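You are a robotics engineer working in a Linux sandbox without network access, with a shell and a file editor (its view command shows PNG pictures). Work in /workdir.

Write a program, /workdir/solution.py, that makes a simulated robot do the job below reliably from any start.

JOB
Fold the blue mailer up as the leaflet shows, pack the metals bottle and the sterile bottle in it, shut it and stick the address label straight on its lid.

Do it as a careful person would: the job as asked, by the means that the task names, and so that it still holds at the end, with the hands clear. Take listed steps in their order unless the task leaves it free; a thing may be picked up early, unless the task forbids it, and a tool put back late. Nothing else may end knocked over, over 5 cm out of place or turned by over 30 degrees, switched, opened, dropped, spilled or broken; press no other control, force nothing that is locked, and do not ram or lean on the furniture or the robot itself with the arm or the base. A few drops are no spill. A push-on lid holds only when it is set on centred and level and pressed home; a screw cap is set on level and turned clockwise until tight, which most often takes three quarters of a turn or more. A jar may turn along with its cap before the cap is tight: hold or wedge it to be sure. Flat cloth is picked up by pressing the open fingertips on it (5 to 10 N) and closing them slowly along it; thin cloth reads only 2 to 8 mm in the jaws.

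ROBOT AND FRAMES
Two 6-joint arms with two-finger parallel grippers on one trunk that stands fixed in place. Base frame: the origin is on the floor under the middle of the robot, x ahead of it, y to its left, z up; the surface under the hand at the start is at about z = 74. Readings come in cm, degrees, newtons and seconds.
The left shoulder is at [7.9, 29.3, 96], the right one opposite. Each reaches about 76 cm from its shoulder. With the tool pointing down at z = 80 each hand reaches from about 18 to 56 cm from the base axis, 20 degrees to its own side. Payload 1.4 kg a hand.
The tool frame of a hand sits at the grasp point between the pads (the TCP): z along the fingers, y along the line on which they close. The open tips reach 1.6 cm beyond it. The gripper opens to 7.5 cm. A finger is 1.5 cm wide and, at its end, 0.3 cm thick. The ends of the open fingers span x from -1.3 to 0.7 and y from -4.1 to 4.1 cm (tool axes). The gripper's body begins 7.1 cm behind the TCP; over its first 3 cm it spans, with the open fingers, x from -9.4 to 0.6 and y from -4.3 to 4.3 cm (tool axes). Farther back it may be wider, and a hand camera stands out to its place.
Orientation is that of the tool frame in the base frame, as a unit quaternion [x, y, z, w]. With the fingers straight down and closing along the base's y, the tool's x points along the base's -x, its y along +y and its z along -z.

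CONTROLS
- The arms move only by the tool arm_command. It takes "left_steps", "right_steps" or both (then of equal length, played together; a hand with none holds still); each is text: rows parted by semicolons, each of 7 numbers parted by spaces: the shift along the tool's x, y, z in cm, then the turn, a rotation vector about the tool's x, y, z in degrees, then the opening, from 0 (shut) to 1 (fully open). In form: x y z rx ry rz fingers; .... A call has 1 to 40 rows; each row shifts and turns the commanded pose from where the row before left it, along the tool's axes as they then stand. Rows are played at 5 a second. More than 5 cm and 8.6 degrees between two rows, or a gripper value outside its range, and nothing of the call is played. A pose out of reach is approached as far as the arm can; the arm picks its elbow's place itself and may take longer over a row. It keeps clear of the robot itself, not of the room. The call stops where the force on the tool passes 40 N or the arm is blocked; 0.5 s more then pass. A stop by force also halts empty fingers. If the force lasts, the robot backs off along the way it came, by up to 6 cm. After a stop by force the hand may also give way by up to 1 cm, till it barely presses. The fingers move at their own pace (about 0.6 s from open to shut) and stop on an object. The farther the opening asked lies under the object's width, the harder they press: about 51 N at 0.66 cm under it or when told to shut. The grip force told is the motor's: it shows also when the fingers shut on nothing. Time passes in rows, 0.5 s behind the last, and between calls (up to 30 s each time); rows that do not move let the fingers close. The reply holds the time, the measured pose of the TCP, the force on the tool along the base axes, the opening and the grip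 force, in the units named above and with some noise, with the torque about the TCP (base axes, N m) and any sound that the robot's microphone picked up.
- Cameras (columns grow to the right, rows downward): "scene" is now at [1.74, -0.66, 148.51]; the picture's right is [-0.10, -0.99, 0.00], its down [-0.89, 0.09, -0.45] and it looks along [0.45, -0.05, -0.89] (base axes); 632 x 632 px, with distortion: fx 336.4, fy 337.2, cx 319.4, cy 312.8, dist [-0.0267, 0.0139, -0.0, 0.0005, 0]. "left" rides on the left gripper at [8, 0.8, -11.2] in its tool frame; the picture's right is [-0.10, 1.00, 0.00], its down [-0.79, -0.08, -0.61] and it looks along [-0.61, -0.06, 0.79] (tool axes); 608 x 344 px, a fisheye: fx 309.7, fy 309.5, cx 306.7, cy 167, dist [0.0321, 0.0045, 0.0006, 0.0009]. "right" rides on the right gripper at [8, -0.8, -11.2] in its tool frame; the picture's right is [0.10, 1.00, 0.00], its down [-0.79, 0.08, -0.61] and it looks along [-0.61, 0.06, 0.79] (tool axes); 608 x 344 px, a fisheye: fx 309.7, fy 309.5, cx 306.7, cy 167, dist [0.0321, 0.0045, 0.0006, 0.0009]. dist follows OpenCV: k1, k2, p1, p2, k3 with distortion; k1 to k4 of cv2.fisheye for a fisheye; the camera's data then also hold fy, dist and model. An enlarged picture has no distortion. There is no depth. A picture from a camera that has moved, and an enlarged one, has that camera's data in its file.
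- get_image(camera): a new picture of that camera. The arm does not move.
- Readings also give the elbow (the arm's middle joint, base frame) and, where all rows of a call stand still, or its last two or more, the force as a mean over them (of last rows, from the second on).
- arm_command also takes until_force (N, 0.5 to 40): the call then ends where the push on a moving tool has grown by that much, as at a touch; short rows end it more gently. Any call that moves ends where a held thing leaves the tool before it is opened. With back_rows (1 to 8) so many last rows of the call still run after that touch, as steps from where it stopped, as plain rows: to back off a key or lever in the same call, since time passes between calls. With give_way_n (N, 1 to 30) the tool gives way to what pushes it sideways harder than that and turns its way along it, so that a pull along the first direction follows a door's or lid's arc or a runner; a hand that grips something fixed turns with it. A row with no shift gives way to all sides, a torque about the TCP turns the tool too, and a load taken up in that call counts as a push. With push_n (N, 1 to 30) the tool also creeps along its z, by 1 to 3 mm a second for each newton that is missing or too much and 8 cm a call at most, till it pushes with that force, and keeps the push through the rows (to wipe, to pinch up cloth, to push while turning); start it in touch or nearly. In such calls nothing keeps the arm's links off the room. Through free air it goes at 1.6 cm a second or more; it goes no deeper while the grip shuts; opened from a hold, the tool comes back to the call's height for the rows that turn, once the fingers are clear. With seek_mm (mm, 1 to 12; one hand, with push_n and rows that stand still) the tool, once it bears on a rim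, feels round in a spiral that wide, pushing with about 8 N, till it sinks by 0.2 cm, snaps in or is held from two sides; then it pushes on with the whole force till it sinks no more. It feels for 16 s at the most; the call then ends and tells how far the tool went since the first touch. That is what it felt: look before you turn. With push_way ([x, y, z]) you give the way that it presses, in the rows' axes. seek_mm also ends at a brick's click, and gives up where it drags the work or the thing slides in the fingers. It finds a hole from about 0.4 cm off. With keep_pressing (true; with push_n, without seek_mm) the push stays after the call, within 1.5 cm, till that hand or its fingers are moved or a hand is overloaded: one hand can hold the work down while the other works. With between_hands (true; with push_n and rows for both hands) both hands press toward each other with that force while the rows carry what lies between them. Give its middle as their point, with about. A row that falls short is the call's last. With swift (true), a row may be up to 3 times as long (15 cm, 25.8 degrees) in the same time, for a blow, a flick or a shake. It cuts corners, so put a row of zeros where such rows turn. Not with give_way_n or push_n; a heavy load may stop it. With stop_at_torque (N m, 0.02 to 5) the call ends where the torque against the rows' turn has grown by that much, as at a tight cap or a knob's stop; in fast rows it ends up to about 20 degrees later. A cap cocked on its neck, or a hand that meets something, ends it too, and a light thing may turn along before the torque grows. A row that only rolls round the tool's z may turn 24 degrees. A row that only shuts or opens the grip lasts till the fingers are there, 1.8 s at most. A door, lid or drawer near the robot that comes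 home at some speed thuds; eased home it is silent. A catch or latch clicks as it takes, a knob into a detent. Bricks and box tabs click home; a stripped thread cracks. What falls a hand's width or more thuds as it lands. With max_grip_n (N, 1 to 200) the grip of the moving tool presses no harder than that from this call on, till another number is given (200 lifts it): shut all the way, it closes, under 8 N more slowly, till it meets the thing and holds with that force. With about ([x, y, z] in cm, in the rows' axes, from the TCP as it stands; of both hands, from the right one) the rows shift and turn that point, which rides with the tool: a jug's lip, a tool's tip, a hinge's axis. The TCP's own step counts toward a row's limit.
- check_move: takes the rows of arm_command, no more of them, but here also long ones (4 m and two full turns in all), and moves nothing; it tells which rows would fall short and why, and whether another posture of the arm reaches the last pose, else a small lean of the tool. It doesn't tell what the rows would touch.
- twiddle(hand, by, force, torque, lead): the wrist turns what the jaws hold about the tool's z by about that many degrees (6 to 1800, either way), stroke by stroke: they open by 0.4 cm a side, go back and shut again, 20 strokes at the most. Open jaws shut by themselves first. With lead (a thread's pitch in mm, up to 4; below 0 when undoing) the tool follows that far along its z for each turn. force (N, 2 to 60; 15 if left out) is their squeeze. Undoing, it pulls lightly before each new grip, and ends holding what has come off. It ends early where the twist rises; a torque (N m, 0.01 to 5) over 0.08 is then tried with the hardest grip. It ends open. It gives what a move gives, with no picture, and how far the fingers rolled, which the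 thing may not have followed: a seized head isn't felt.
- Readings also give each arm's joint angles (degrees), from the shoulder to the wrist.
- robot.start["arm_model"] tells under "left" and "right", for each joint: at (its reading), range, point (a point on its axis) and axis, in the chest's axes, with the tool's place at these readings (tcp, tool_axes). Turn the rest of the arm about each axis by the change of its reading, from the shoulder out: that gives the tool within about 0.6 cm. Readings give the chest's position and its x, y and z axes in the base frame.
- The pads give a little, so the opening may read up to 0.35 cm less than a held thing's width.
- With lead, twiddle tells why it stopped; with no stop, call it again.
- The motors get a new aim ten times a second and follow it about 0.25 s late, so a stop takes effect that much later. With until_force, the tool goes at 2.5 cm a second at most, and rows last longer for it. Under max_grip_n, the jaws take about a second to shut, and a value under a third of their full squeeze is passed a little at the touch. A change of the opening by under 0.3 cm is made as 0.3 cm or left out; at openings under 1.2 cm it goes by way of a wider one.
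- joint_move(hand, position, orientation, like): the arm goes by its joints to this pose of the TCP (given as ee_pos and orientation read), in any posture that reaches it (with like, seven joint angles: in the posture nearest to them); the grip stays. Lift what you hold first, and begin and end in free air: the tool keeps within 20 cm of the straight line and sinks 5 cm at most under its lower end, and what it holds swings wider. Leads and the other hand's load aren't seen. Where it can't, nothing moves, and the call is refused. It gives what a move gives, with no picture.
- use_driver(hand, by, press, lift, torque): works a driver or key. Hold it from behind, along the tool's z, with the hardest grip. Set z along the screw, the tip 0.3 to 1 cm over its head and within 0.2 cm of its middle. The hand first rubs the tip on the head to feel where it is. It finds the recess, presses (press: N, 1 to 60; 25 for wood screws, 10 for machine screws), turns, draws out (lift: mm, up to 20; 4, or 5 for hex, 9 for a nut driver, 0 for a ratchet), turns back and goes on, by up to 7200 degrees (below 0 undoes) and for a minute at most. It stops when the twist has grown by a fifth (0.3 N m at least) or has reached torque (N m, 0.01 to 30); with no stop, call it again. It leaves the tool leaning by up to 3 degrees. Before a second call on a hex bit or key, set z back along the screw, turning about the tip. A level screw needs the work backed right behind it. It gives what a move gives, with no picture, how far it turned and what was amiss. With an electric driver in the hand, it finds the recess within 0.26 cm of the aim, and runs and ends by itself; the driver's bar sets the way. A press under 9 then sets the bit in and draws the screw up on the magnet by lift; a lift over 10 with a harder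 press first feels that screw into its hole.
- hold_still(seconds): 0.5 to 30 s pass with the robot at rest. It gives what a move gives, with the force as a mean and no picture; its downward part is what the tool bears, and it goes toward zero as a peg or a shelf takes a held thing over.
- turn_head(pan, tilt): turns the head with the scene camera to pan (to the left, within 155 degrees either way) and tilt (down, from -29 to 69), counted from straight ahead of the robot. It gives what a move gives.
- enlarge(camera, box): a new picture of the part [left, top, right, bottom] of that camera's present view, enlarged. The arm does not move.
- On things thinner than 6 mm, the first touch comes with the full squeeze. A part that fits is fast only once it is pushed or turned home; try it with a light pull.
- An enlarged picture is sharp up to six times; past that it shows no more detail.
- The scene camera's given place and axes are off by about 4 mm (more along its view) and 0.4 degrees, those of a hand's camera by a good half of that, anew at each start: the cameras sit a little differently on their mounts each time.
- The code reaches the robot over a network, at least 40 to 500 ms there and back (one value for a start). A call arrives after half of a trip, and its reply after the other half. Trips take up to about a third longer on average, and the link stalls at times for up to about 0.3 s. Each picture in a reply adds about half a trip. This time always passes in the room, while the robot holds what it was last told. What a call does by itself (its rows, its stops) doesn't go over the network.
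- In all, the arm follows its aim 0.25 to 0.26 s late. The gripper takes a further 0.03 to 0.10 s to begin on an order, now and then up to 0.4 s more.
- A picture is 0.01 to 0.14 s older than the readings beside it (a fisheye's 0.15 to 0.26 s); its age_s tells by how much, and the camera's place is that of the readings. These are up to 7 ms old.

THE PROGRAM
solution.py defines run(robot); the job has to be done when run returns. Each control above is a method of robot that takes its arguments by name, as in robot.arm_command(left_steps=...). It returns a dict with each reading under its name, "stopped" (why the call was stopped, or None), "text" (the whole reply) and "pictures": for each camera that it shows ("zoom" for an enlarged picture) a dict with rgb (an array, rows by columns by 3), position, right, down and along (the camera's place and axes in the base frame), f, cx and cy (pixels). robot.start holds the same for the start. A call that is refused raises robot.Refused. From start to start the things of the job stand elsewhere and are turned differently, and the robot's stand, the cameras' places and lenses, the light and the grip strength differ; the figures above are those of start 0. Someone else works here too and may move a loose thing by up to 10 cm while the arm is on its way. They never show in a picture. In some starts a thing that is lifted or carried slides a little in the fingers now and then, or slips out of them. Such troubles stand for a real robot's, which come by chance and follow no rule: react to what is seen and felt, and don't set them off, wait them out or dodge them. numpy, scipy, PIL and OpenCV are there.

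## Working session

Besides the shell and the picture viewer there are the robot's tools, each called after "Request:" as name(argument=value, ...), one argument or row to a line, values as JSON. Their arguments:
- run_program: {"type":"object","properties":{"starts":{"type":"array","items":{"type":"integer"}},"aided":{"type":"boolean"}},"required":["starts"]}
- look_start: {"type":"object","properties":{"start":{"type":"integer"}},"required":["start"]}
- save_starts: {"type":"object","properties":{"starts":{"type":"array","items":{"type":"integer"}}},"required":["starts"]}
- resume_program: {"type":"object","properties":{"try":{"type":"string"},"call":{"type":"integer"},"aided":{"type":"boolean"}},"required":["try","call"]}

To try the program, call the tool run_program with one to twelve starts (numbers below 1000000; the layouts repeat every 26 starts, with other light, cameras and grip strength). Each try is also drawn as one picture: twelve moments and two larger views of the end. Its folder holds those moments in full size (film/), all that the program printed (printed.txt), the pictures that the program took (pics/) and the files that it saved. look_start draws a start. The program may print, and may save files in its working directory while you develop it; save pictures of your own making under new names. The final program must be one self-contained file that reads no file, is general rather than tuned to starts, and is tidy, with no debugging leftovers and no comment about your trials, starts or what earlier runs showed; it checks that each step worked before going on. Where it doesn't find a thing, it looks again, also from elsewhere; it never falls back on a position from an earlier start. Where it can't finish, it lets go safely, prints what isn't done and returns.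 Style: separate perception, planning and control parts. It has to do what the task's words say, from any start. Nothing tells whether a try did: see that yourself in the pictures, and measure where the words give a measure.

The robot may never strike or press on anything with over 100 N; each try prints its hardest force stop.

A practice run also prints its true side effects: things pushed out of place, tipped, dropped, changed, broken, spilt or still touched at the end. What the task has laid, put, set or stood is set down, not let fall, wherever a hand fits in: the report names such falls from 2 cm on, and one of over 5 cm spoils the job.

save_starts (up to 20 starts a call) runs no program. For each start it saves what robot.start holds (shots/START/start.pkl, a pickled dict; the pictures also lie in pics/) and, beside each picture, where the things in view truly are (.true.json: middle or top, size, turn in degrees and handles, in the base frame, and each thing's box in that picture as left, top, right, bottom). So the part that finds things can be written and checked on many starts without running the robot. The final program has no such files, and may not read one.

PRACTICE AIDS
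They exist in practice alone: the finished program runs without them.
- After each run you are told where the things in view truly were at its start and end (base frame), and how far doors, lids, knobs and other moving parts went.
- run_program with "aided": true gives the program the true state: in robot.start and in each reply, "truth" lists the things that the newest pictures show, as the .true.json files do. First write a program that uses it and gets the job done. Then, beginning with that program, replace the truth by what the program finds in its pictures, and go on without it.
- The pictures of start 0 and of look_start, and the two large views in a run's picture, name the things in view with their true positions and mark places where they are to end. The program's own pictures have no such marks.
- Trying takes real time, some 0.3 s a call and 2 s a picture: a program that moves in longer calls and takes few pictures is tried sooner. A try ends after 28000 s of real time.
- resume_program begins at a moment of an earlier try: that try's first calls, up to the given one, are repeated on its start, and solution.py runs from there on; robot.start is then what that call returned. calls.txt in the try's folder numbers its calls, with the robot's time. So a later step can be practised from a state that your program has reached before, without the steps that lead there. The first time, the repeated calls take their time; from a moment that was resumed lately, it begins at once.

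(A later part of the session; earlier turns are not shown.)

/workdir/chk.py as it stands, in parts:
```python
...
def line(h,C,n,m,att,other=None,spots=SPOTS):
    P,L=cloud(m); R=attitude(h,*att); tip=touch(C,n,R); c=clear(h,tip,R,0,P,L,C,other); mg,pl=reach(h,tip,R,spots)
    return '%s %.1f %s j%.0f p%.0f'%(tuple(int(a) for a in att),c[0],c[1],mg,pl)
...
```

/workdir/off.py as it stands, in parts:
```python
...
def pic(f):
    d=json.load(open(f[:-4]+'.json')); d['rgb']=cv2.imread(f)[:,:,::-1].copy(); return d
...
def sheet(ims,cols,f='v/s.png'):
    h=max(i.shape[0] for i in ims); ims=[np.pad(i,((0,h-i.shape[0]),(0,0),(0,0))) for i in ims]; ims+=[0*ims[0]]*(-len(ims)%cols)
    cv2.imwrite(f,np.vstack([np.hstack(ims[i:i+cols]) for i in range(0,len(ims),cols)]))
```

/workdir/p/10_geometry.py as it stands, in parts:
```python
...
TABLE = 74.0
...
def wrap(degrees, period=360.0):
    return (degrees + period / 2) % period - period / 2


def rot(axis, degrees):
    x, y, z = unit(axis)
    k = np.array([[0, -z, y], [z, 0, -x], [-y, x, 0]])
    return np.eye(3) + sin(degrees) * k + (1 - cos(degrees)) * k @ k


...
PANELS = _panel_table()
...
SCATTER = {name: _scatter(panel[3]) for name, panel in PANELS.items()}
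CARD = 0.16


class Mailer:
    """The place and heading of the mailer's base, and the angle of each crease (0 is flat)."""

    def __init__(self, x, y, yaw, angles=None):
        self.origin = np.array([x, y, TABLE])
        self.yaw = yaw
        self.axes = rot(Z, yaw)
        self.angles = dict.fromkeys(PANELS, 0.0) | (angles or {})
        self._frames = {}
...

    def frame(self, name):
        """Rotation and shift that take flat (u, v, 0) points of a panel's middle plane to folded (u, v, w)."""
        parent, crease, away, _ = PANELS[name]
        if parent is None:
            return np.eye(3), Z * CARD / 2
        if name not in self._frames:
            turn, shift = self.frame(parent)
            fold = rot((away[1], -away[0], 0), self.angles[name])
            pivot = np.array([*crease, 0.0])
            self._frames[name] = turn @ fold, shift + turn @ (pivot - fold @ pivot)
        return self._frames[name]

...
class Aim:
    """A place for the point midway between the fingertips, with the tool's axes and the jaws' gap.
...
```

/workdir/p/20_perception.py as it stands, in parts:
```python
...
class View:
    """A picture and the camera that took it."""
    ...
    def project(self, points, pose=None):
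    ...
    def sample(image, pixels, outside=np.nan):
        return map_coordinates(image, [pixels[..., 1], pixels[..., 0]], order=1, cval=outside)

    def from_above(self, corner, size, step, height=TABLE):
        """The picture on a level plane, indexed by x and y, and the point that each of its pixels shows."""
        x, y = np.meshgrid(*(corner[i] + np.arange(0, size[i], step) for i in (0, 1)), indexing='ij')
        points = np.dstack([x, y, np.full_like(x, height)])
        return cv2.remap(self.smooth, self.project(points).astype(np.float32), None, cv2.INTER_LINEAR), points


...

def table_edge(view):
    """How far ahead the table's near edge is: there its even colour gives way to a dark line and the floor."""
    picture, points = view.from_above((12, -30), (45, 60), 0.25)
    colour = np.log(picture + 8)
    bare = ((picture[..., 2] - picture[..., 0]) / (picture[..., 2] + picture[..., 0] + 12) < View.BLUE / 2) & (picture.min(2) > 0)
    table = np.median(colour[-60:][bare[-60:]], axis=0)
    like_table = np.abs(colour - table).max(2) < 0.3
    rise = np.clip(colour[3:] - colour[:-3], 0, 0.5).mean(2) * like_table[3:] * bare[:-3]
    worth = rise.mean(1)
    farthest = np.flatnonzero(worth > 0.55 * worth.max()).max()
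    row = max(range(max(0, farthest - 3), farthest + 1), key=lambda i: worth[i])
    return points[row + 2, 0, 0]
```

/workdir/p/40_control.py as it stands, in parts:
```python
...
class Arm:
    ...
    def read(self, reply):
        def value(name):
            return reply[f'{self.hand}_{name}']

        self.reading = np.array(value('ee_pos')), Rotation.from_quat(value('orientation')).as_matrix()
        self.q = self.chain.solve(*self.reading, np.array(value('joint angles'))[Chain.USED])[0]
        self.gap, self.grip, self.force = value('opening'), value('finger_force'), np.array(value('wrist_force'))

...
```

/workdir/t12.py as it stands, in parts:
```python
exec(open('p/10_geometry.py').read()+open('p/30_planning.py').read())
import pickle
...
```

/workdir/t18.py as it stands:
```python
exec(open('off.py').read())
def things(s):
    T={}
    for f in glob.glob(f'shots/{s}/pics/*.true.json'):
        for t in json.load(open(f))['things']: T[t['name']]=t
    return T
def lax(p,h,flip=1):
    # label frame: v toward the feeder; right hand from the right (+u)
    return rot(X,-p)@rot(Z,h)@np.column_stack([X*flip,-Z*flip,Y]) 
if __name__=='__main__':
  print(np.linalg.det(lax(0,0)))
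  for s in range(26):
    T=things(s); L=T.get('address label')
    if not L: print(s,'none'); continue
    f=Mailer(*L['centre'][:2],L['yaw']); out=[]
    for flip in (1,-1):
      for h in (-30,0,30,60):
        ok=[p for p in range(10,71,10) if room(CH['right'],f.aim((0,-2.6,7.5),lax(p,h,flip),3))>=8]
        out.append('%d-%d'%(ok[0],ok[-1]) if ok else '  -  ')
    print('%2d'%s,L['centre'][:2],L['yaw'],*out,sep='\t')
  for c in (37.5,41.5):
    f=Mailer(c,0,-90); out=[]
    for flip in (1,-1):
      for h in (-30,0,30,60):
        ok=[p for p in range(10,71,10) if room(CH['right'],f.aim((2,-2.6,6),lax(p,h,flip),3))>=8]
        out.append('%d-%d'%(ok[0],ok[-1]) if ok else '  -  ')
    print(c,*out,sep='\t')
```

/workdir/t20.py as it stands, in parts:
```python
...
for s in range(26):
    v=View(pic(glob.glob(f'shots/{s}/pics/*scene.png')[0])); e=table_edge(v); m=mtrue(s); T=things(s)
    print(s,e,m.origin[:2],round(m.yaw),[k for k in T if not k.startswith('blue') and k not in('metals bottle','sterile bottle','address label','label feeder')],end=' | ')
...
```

View /workdir/v/s.png

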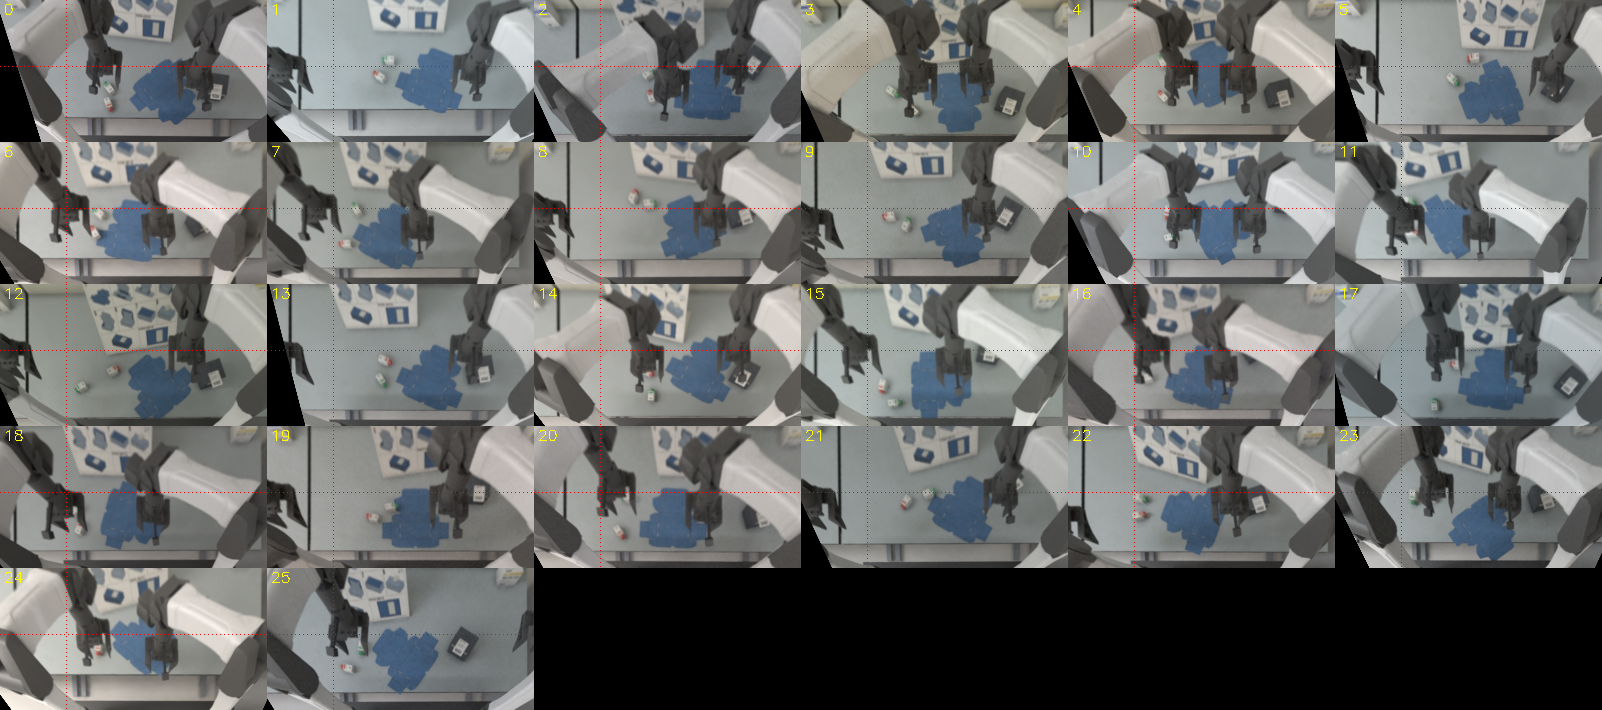

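```bash
cd /workdir; cp -r p p_old; python3 - <<'E'
import re
g=open('p/10_geometry.py').read()
old=g[g.index("class Mailer:"):g.index("    def frame(self, name):")]
new='''class Frame:
    """The place and heading of a thing on the table; places in it are (u, v, w), with w counted from the table."""

    def __init__(self, x, y, yaw):
        self.origin = np.array([x, y, TABLE])
        self.yaw = yaw
        self.axes = rot(Z, yaw)

    @property
    def pose(self):
        return np.array([*self.origin[:2], self.yaw])

    def way(self, *direction):
        return self.axes @ np.array(direction, float)

    def world(self, place):
        return self.origin + np.asarray(place, float) @ self.axes.T

    def local(self, point):
        return (np.asarray(point, float) - self.origin) @ self.axes

    def aim(self, place, axes, gap=None, push=(0, 0, 0)):
        return Aim(self.world(place), self.axes @ axes, gap, self.way(*push))

    def balls(self, places, radius):
        """Balls (x, y, z, radius) round places of the frame."""
        return np.c_[self.world(places), np.full(len(places), radius)]


class Mailer(Frame):
    """The place and heading of the mailer's base, and the angle of each crease (0 is flat)."""

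    def __init__(self, x, y, yaw, angles=None):
        super().__init__(x, y, yaw)
        self.angles = dict.fromkeys(PANELS, 0.0) | (angles or {})
        self._frames = {}

    def folded(self, angles):
        return Mailer(*self.pose, self.angles | angles)

    def moved(self, x, y, yaw):
        return Mailer(x, y, yaw, self.angles)

'''
g=g.replace(old,new)
g=g.replace('''CARD = 0.16
''','''CARD = 0.16
BOTTLE = 3.4
FEEDER_TOP = 7.5
LID_TOP = 5.1
LABEL_PLACE = 2.0
FACING = -90.0


def grid(*ranges):
    return np.array(list(itertools.product(*ranges)), float)
''')
open('p/10_geometry.py','w').write(g)
p=open('p/20_perception.py').read()
p=p[:p.index("def table_edge(view):")]
p+='''def table_edge(view):
    """How far ahead the table's near edge is: coming from the table, the first line on which the colour changes."""
    picture, points = view.from_above((13, -40), (35, 80), 0.25)
    colour = np.log(picture + 8)
    bare = (colour[..., 2] - colour[..., 0] < View.BLUE) & (picture.min(2) > 0)
    change = np.abs(colour[3:] - colour[:-3]).max(2)
    change = np.array([np.percentile(line[seen], 35) if seen.any() else 0 for line, seen in zip(change, bare[3:] & bare[:-3])])
    farthest = np.flatnonzero(change > min(0.06, change.max() / 2)).max()
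    row = max(range(max(0, farthest - 4), farthest + 1), key=lambda i: change[i])
    return points[row + 1, 0, 0]


def leaflet_foot(view):
    """Points on the table along the lower edge of the leaflet, a white board that leans behind the work."""
    picture, points = view.from_above((45, -35), (65, 95), 0.5)
    bright = np.log(picture[..., 0] + 8)
    white = (bright - np.median(bright[:20], axis=None) > 0.13).astype(np.uint8)
    white = cv2.morphologyEx(white, cv2.MORPH_OPEN, np.ones((2, 2)))
    outlines, _ = cv2.findContours(cv2.morphologyEx(white, cv2.MORPH_CLOSE, np.ones((3, 3))), cv2.RETR_EXTERNAL, cv2.CHAIN_APPROX_SIMPLE)
    blue = (picture[..., 2] > 1.6 * picture[..., 0] + 4)

    def figures(outline):
        return (blue & (cv2.drawContours(0 * white, [outline], -1, 1, -1) > 0)).sum()

    board = cv2.drawContours(0 * white, [cv2.convexHull(line) for line in outlines if figures(line) > 20], -1, 1, -1)
    return np.array([points[column.argmax(), i] for i, column in enumerate(board.T) if i % 4 == 0 and column.any()]).reshape(-1, 3)


def outline_marks(image, weight, half_width, ends, height, margins, sides='ends and sides'):
    """Marks for a level rectangle that is higher in an image than what lies round it."""
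    marks = []
    for margin, sign in itertools.product(margins, (1, -1)):
        us = np.linspace(0.4 - half_width, half_width - 0.4, int(3 * half_width))
        vs = np.linspace(ends[0] + 0.4, ends[1] - 0.4, int(1.5 * (ends[1] - ends[0])))
        inset = sign * margin
        points = np.vstack([grid((inset - half_width, half_width - inset), vs, [height]),
                            grid(us, (ends[0] + inset, ends[1] - inset), [height])])
        marks.append((image, sign * weight / len(margins), points))
    return marks


def fit_marks(view, marks, guess, reach, turn):
    """The frame near a guess in which marks fit a picture best, and how well they do.

    Each mark is an image, a weight and places in the frame; it scores the image's mean over these places.
    """
    def worth(poses):
        turns, origins = np.exp(1j * np.radians(poses[:, 2:])), poses[:, :2] @ [[1], [1j]]
        total = 0
        for image, weight, places in marks:
            flat = origins + turns * (places[:, :2] @ [1, 1j])
            points = np.dstack([flat.real, flat.imag, np.broadcast_to(TABLE + places[:, 2], flat.shape)])
            total += weight * View.sample(image, view.project(points), 0).mean(1)
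        return total

    shifts, turns = np.arange(-reach, reach + 0.01, 0.5), np.arange(-turn, turn + 0.01, 10)
    poses = guess.pose + grid(shifts, shifts, turns)
    for size in (0.5, 0.2, 0.08):
        poses = poses[worth(poses).argmax()] + grid(*[np.linspace(-size, size, 7)] * 3) * (1, 1, 20)
    worths = worth(poses)
    return Frame(*poses[worths.argmax()]), worths.max()


def tint(picture, channel):
    """How much one colour channel stands out over the other two, from 0 to 1."""
    colour = np.log(picture + 8)
    return np.clip((colour[..., channel] - np.delete(colour, channel, -1).max(-1) - 0.08) / 0.15, 0, 1)


CAP_CHANNEL = {'metals bottle': 0, 'sterile bottle': 1}


def spot_bottle(view, name):
    """Roughly where a bottle is, by the colour of its cap; None if that is not seen."""
    picture, points = view.from_above((14, -60), (66, 120), 0.3, TABLE + 2.5)
    strength = cv2.GaussianBlur(tint(picture, CAP_CHANNEL[name]), (0, 0), 3)
    return Frame(*points.reshape(-1, 3)[strength.argmax(), :2], 0) if strength.max() > 0.25 else None


def fit_bottle(view, name, guess, reach=4.0, turn=180):
    """The frame of a lying bottle, with v toward its cap; None if the picture doesn't show it there."""
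    colour, bright = tint(view.smooth, CAP_CHANNEL[name]), np.log(view.brightness + 8)
    marks = [(colour, 1.0, grid((-.8, 0, .8), (2.5, 2.9, 3.3), [2.8])),
             (colour, 0.6, grid((-1.1, -.4, .4, 1.1), (.6, 1.1), [BOTTLE])),
             (colour, -1.5, grid((-1.3, 0, 1.3), (-3, -2, -1, 0), [BOTTLE])),
             (colour, -0.5, grid((-1.9, 1.9), (.5, 1.2, 2.9), [BOTTLE])),
             *outline_marks(bright, 1.5, 1.6, (-3.45, 1.55), BOTTLE, (0.2, 0.45))]
    frame, worth = fit_marks(view, marks, guess, reach, turn)
    return frame if worth > 0.9 else None


def spot_label(view):
    """Roughly where the label is: a white patch that juts out over the edge of the dark feeder."""
    picture, points = view.from_above((14, -65), (70, 130), 0.5, TABLE + FEEDER_TOP)
    bright = np.log(picture[..., 0] + 8) - np.clip(np.log((picture[..., 2] + 8) / (picture[..., 0] + 8)) - 0.45, 0, 1) * -3
    around = grid(*[np.arange(-12, 12.1, 0.5)] * 2)
    best = (0, None)
    for yaw in range(0, 360, 10):
        u, v = (around @ rot(Z, yaw)[:2, :2]).T
        label, feeder = (abs(u) < 2.6) & (abs(v) < 3.8), (abs(u) < 5.5) & (v > -1) & (v < 9.5) & ((abs(u) > 3.2) | (v > 4.4))
        white, dark = (cv2.filter2D(bright, -1, (part / part.sum()).reshape(49, 49)) for part in (label, feeder))
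        worth = (white - dark) * (picture.min(2) > 0)
        if worth.max() > best[0]:
            best = (worth.max(), Frame(*points.reshape(-1, 3)[worth.argmax(), :2], yaw))
    return best[1] if best[0] > 0.4 else None


def fit_label(view, guess, height, reach=2.0, turn=20):
    """The frame of a level label near a guess; None if the picture doesn't show it there."""
    marks = outline_marks(np.log(view.smooth[..., 0] + 8), 1, 2.8, (-4, 4), height, (0.06, 0.15, 0.4))
    frame, worth = fit_marks(view, marks, guess, reach, turn)
    return frame if worth > 0.4 else None
'''
open('p/20_perception.py','w').write(p)
E
cat > t22.py <<'E'
exec(open('t18.py').read().split("if __name__")[0])
ims=[]
for s in range(26):
    v=View(pic(glob.glob(f'shots/{s}/pics/*scene.png')[0])); e=table_edge(v); T=things(s); F=leaflet_foot(v); L=spot_label(v); t=T['address label']
    o=[]
    for k in CAP_CHANNEL:
        g=spot_bottle(v,k); f=g and fit_bottle(v,k,g); o.append(None if f is None else np.r_[f.origin[:2]-T[k]['centre'][:2],wrap(f.yaw-T[k]['yaw'])].round(1))
    print(s,e,F[:,0].min() if len(F) else None,L and np.r_[L.origin[:2]-t['centre'][:2],wrap(L.yaw-t['yaw'])].round(),*o)
    P,_=v.from_above((12,-55),(80,110),.4); P=(255*(P[::-1,::-1,::-1]/255)**.7).astype(np.uint8).copy(); r=P.shape[0]-int((e-12)/.4); P[r,::6]=(0,0,255); cv2.putText(P,str(s),(3,14),0,.5,(0,255,255))
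    for x,y,_ in F: cv2.circle(P,(int((55-y)/.4),int((92-x)/.4)),1,(0,255,0),-1)
    ims.append(P)
sheet(ims,6)
E
python3 t22.py
```

```text
0 29.25 45.0 [-22.  92.  98.] [-0.5 -0.4  0.8] [-0.5 -0.4 -0.5]
1 34.5 45.0 [  9.  -9. 103.] [-0.5  0.4  1.4] [-0.9  0.4  7.3]
2 19.0 45.0 [ 18.  -3. 125.] [-0.6 -0.5 -0.5] None
3 19.5 55.5 [ 36.  10. 109.] [   2.7    4.2 -171.8] [-0.2  1.3  0.7]
4 25.25 45.0 [-22.  93.  75.] [0.4 0.2 0.8] [0.7 0.6 0.3]
5 25.0 45.0 [ 28. -13. 121.] [-0.1 -0.1 -0.4] [-0.1 -0.1  0.3]
6 30.25 45.0 [ 28.  95. -52.] [ 0.4 -0.4 -0.5] [ 0.2 -0.3  2. ]
7 24.0 45.0 [   5.   70. -145.] [-0.6  0.4  1.8] [-0.4  0.6 -0.5]
8 29.75 78.0 [-2. 92. 73.] [-0.9 -0.3 -2.5] [-0.8 -0.1 -7.1]
9 30.25 45.0 [ 22.   4. 120.] [0.5 0.6 0.3] [ 0.5  0.4 -4.5]
10 29.75 45.0 [-44.  98.  97.] [-0.1  0.6  4.7] None
11 29.75 45.0 [-38. -41. -54.] [-1.3 -0.6 12.2] [-0.4 -0.6 -7.7]
12 20.0 45.0 [36.  2. 71.] [-0.2 -0.2 -1.9] [-0.5 -0.6  0.5]
13 23.75 45.0 [-23.  94.  80.] [-0.3  0.5  1.9] [-0.5  0.5  1.7]
14 20.75 45.0 [-25.  -6. 119.] [-1.8 -0.5 42.9] [0.8 0.3 0.5]
15 20.5 45.0 [ 13.  14. 101.] [ 0.8  0.9 -0.9] [ 0.6  0.8 -2.3]
16 24.25 45.0 [15. 60. 28.] None [  -6.2   -0.6 -169.9]
17 19.25 45.0 [ 28.  12. 128.] [ 1.4 -0.5 46.1] [-0.  -1.1 -3.5]
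18 25.5 45.0 [  2.  71. 160.] [-0.5 -0.1 42.9] None
19 25.25 45.0 [14.  1. 94.] [ 0.2 -0.5  0.6] [ 0.1 -0.3 -7.1]
20 24.75 None [19. 20. 75.] [0.3 1.1 2.7] [  -2.6    5.6 -135.9]
21 29.5 45.0 [-25. 100. -36.] [-0.3  1.3  0.5] [-0.2  1.1 -7. ]
22 24.5 45.0 [19.  8. 72.] [-0.2  0.7 -0.5] [-0.3  0.6 -4.3]
23 30.25 45.0 [ -29.  -24. -137.] None [0.5 0.8 4.2]
24 36.0 63.5 [-49. -33. -84.] [-1.8  2.2 76. ] None
25 24.75 45.0 [ 24.  55. 163.] [0.4 0.3 0.4] [ 0.1  1.2 26.2]
```

View /workdir/v/s.png

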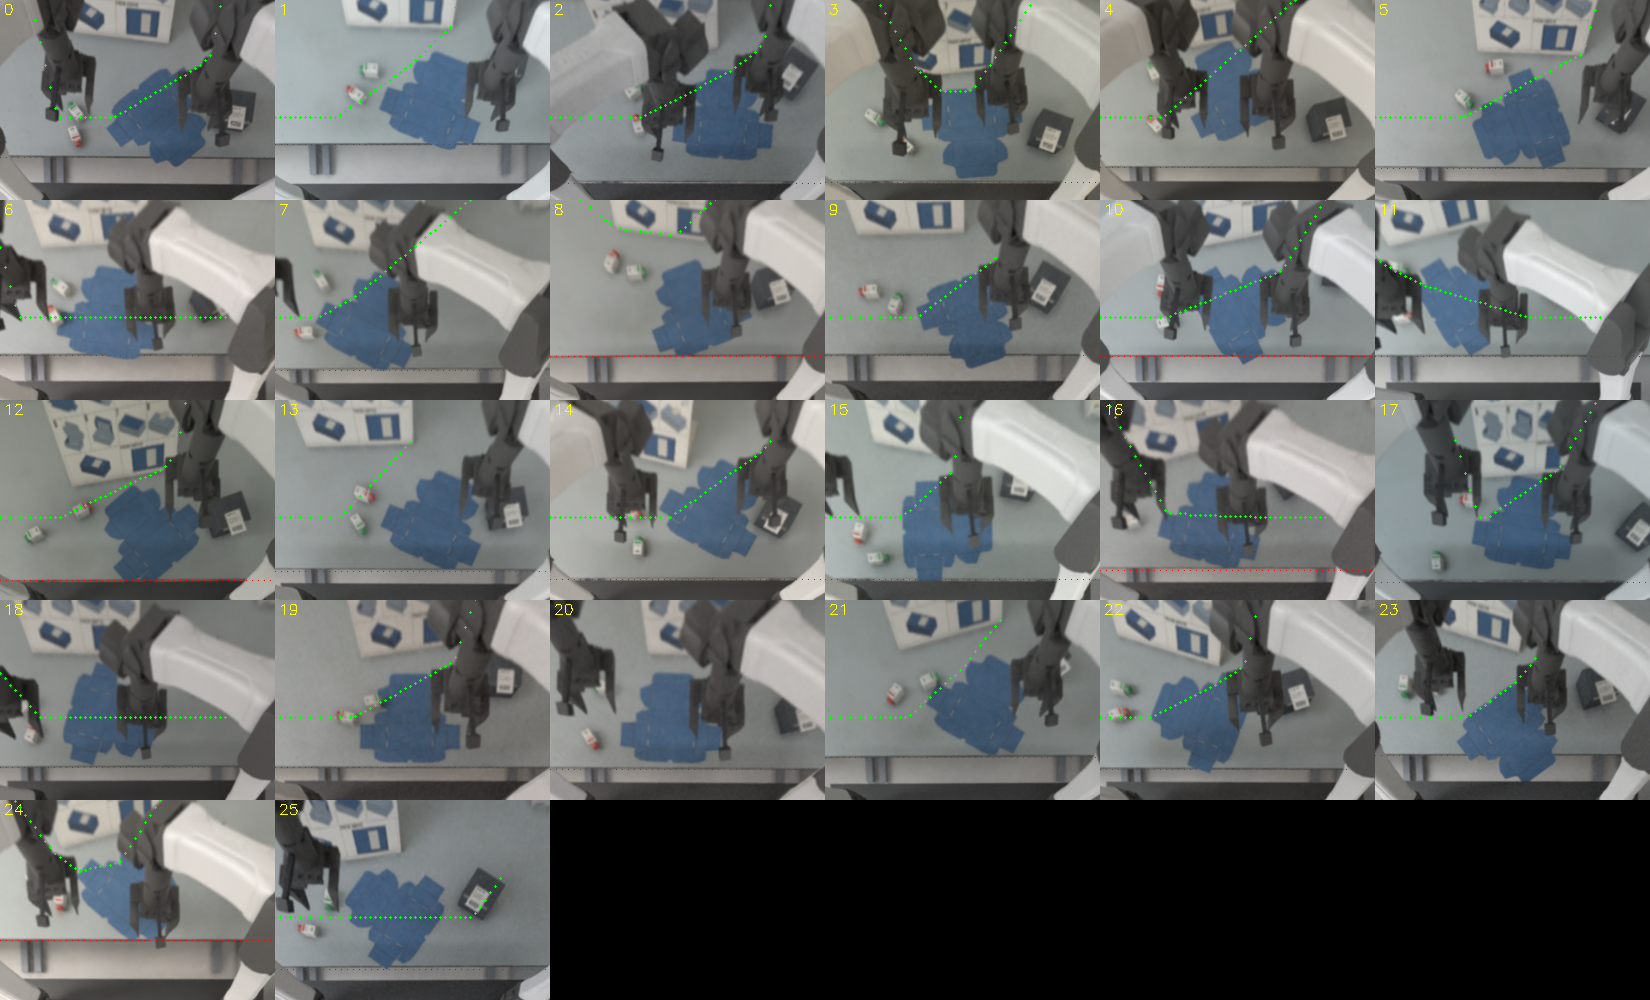

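```bash
cd /workdir; python3 - <<'E'
p=open('p/20_perception.py').read()
a=p.index("def leaflet_foot(view):"); b=p.index("def outline_marks")
p=p[:a]+'''def table_colour(view):
    """The logarithm of the bare table's colour."""
    picture = view.from_above((38, -50), (24, 100), 1)[0].reshape(-1, 3)
    picture = picture[picture[:, 2] < 1.4 * picture[:, 0]]
    return np.log(np.median(picture[picture[:, 1] > 0.7 * np.percentile(picture[:, 1], 70)], axis=0) + 8)


def leaflet_foot(view):
    """Points on the table along the lower edge of the leaflet, a white board with blue figures that leans back."""
    picture, points = view.from_above((48, -35), (62, 95), 0.4)
    red, green, blue = (np.log(picture + 8) - table_colour(view)).transpose(2, 0, 1)
    white = ((red - green > 0.025) & (red + 4 * (red - green) > 0.22)).astype(np.uint8)
    white = cv2.morphologyEx(cv2.morphologyEx(white, cv2.MORPH_CLOSE, np.ones((3, 3))), cv2.MORPH_OPEN, np.ones((3, 3)))
    board = np.zeros_like(white)
    for outline in cv2.findContours(white, cv2.RETR_EXTERNAL, cv2.CHAIN_APPROX_SIMPLE)[0]:
        patch = cv2.drawContours(0 * white, [outline], -1, 1, -1)
        if patch[blue - red > 0.4].sum() > 30:
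            board |= patch
    feet = [points[column.argmax(), i] for i, column in enumerate(board.T) if i % 5 == 0 and column.any()]
    return np.reshape(feet, (-1, 3))


'''+p[b:]
a=p.index("def spot_label(view):"); b=p.index("def fit_label")
p=p[:a]+'''def spot_label(view):
    """Roughly where the label is: a white patch that juts out over the edge of the dark feeder."""
    picture, points = view.from_above((14, -65), (70, 130), 0.5, TABLE + FEEDER_TOP)
    red, _, blue = (np.log(picture + 8) - table_colour(view)).transpose(2, 0, 1).astype(np.float32)
    light = np.clip(red, -0.3, 0.2)
    dark = np.clip(-red, 0, 0.5) * (blue - red < 0.4) * (picture.min(2) > 0)
    around = grid(*[np.arange(-12, 12.1, 0.5)] * 2)

    def mean(image, part):
        return cv2.filter2D(image, -1, (part / part.sum()).reshape(49, 49))

    best = (0.3, None)
    for yaw in range(0, 360, 10):
        u, v = (around @ rot(Z, yaw)[:2, :2]).T
        beside = (abs(u) > 3.4) & (abs(u) < 5.5) & (v > -0.5) & (v < 4)
        feeder = [mean(dark, part) for part in (beside & (u > 0), beside & (u < 0), (abs(u) < 5.5) & (v > 4.6) & (v < 9.5))]
        worth = np.min(feeder, axis=0) + mean(light, (abs(u) < 2.6) & (abs(v) < 3.8))
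        if worth.max() > best[0]:
            best = (worth.max(), Frame(*points.reshape(-1, 3)[worth.argmax(), :2], yaw))
    return best[1]


'''+p[b:]
p=p.replace(", margins, sides='ends and sides'):",", margins):")
open('p/20_perception.py','w').write(p)
E
sed -i 's/,\*o)$/)/' t22.py; python3 t22.py | tr '\n' '|'
```

```text
0 29.25 75.2 [-25. -14. -12.]|1 34.5 80.80000000000001 [-21.  95.  53.]|2 19.0 None [-41.  -2. 125.]|3 19.5 None [-0.  1. -1.]|4 25.25 None [-22. -11. -95.]|5 25.0 70.4 [-28.  -3. 121.]|6 30.25 None [ -2.  -5. 168.]|7 24.0 None [-44. -16.  75.]|8 29.75 77.6 [-32. -13. -87.]|9 30.25 78.0 [1. 0. 0.]|10 29.75 74.4 [-43.  -9. -73.]|11 29.75 None [ -13.  -12. -134.]|12 20.0 57.6 [0. 0. 1.]|13 23.75 73.2 [-1.  0.  0.]|14 20.75 None [-25.  -6. 119.]|15 20.5 71.2 [  1.  -0. 161.]|16 24.25 68.4 [-37. -14.  -2.]|17 19.25 61.2 [-0. -0. -2.]|18 25.5 70.8 [-40. -11.   0.]|19 25.25 None [-39.  -9.  94.]|20 24.75 None [-26.  -1. -55.]|21 29.5 72.4 [-26. 100. -46.]|22 24.5 66.0 [-0.  1.  2.]|23 30.25 None [ -2. -11. 173.]|24 36.0 None [ -21.  -16. -154.]|25 24.75 67.6 [0. 0. 3.]|
```

View /workdir/v/s.png

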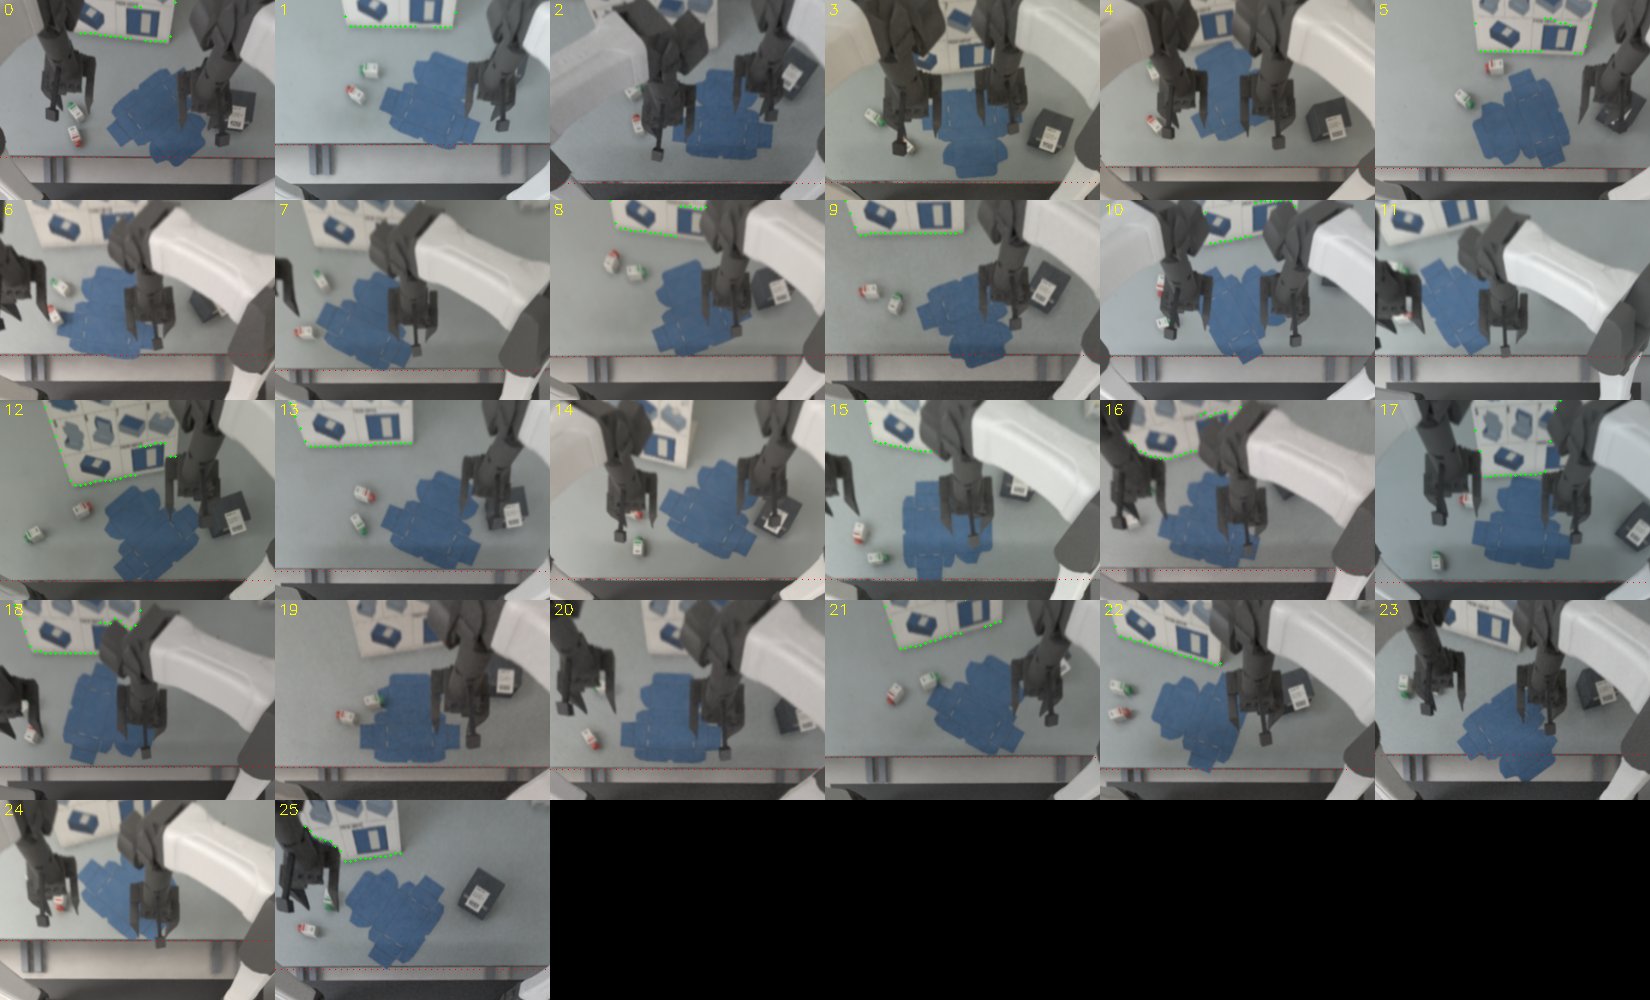

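```bash
cd /workdir; python3 - <<'E'
exec(open('off.py').read())
fs=sorted(glob.glob('runs/079_start20/pics/*.png')); print([f[-14:] for f in fs])
z=[f for f in fs if 'zoom' in f]; r=[f for f in fs if 'right' in f]
g=lambda f,w:cv2.resize((255*(cv2.imread(f)/255.)**.7).astype(np.uint8),None,fx=w,fy=w,interpolation=cv2.INTER_AREA)
a=[g(z[-3],.75),g(z[-2],.75)]; R=sorted(glob.glob('runs/077_start20/pics/*right.png')); print(R[-8:]); b=np.vstack([cv2.resize(g(r[-7],1),(474,237)),cv2.resize(g(r[-6],1),(474,237))])
sheet(a+[b],3)
E
cat runs/079_start20/printed.txt | cut -c1-170
```

```text
['/649_scene.png', '/650_scene.png', 's/651_zoom.png', '/663_right.png', '/667_right.png', '/671_right.png', 's/672_zoom.png', '/676_right.png', '/680_right.png', 's/681_zoom.png', '/685_right.png', '/690_right.png', '/695_scene.png', '/697_right.png', 's/698_zoom.png']
['runs/077_start20/pics/656_right.png', 'runs/077_start20/pics/660_right.png', 'runs/077_start20/pics/666_right.png', 'runs/077_start20/pics/671_right.png', 'runs/077_start20/pics/675_right.png']
shut #18 [ 0.  -2.4  8.4] 0.03 [ 0.  2. -0.] label [0.1 0.2 8.6] -82.0 7 [81.3, 83.9] [40.2, 1.0, 79.1] -89
off #22 [ 0.   1.2 16.7] 0.03 [ 0. -0. -2.] label [ 0.1  3.  15.1] -82.0 50 [85.8, 92.5] [40.2, 1.0, 79.1] -89
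hover #26 [ 1.9 -2.2 11.6] 0.03 [-1. -0.  2.] label [ 1.9 -0.2 10.3] -89.0 28 [82.5, 86.1] [40.2, 1.0, 79.1] -89
near #31 [ 2.  -2.2  8.1] 0.03 [0. 0. 1.] label [ 2.1 -0.2  6.8] -89.0 26 [79.1, 82.5] [40.2, 1.0, 79.1] -89
down #35 [ 2.  -2.5  5.8] 0.03 [ 4. -1.  2.] label [ 2.2 -0.2  5.7] -90.0 1 [79.1, 80.2] [40.2, 1.0, 74.1] -89.0
open #40 [ 1.9 -2.2  7.4] 2.5 [-4.  0. -3.] label [ 2.1 -0.3  5.9] -90.0 14 [79.1, 80.6] [40.0, 1.1, 79.1] -90
back #44 [ 1.9 -6.   6.9] 2.5 [4. 1. 2.] label [ 2.8 -4.2  5.8] -101.0 10 [79.1, 80.4] [36.6, 0.2, 79.1] -101
away #51 [26.8 -7.5 17. ] 2.5 [-0.  3.  1.] label [28.  -9.3 16.1] -166.0 84 [86.8, 93.4] [31.5, -26.5, 81.9] -165.0
```

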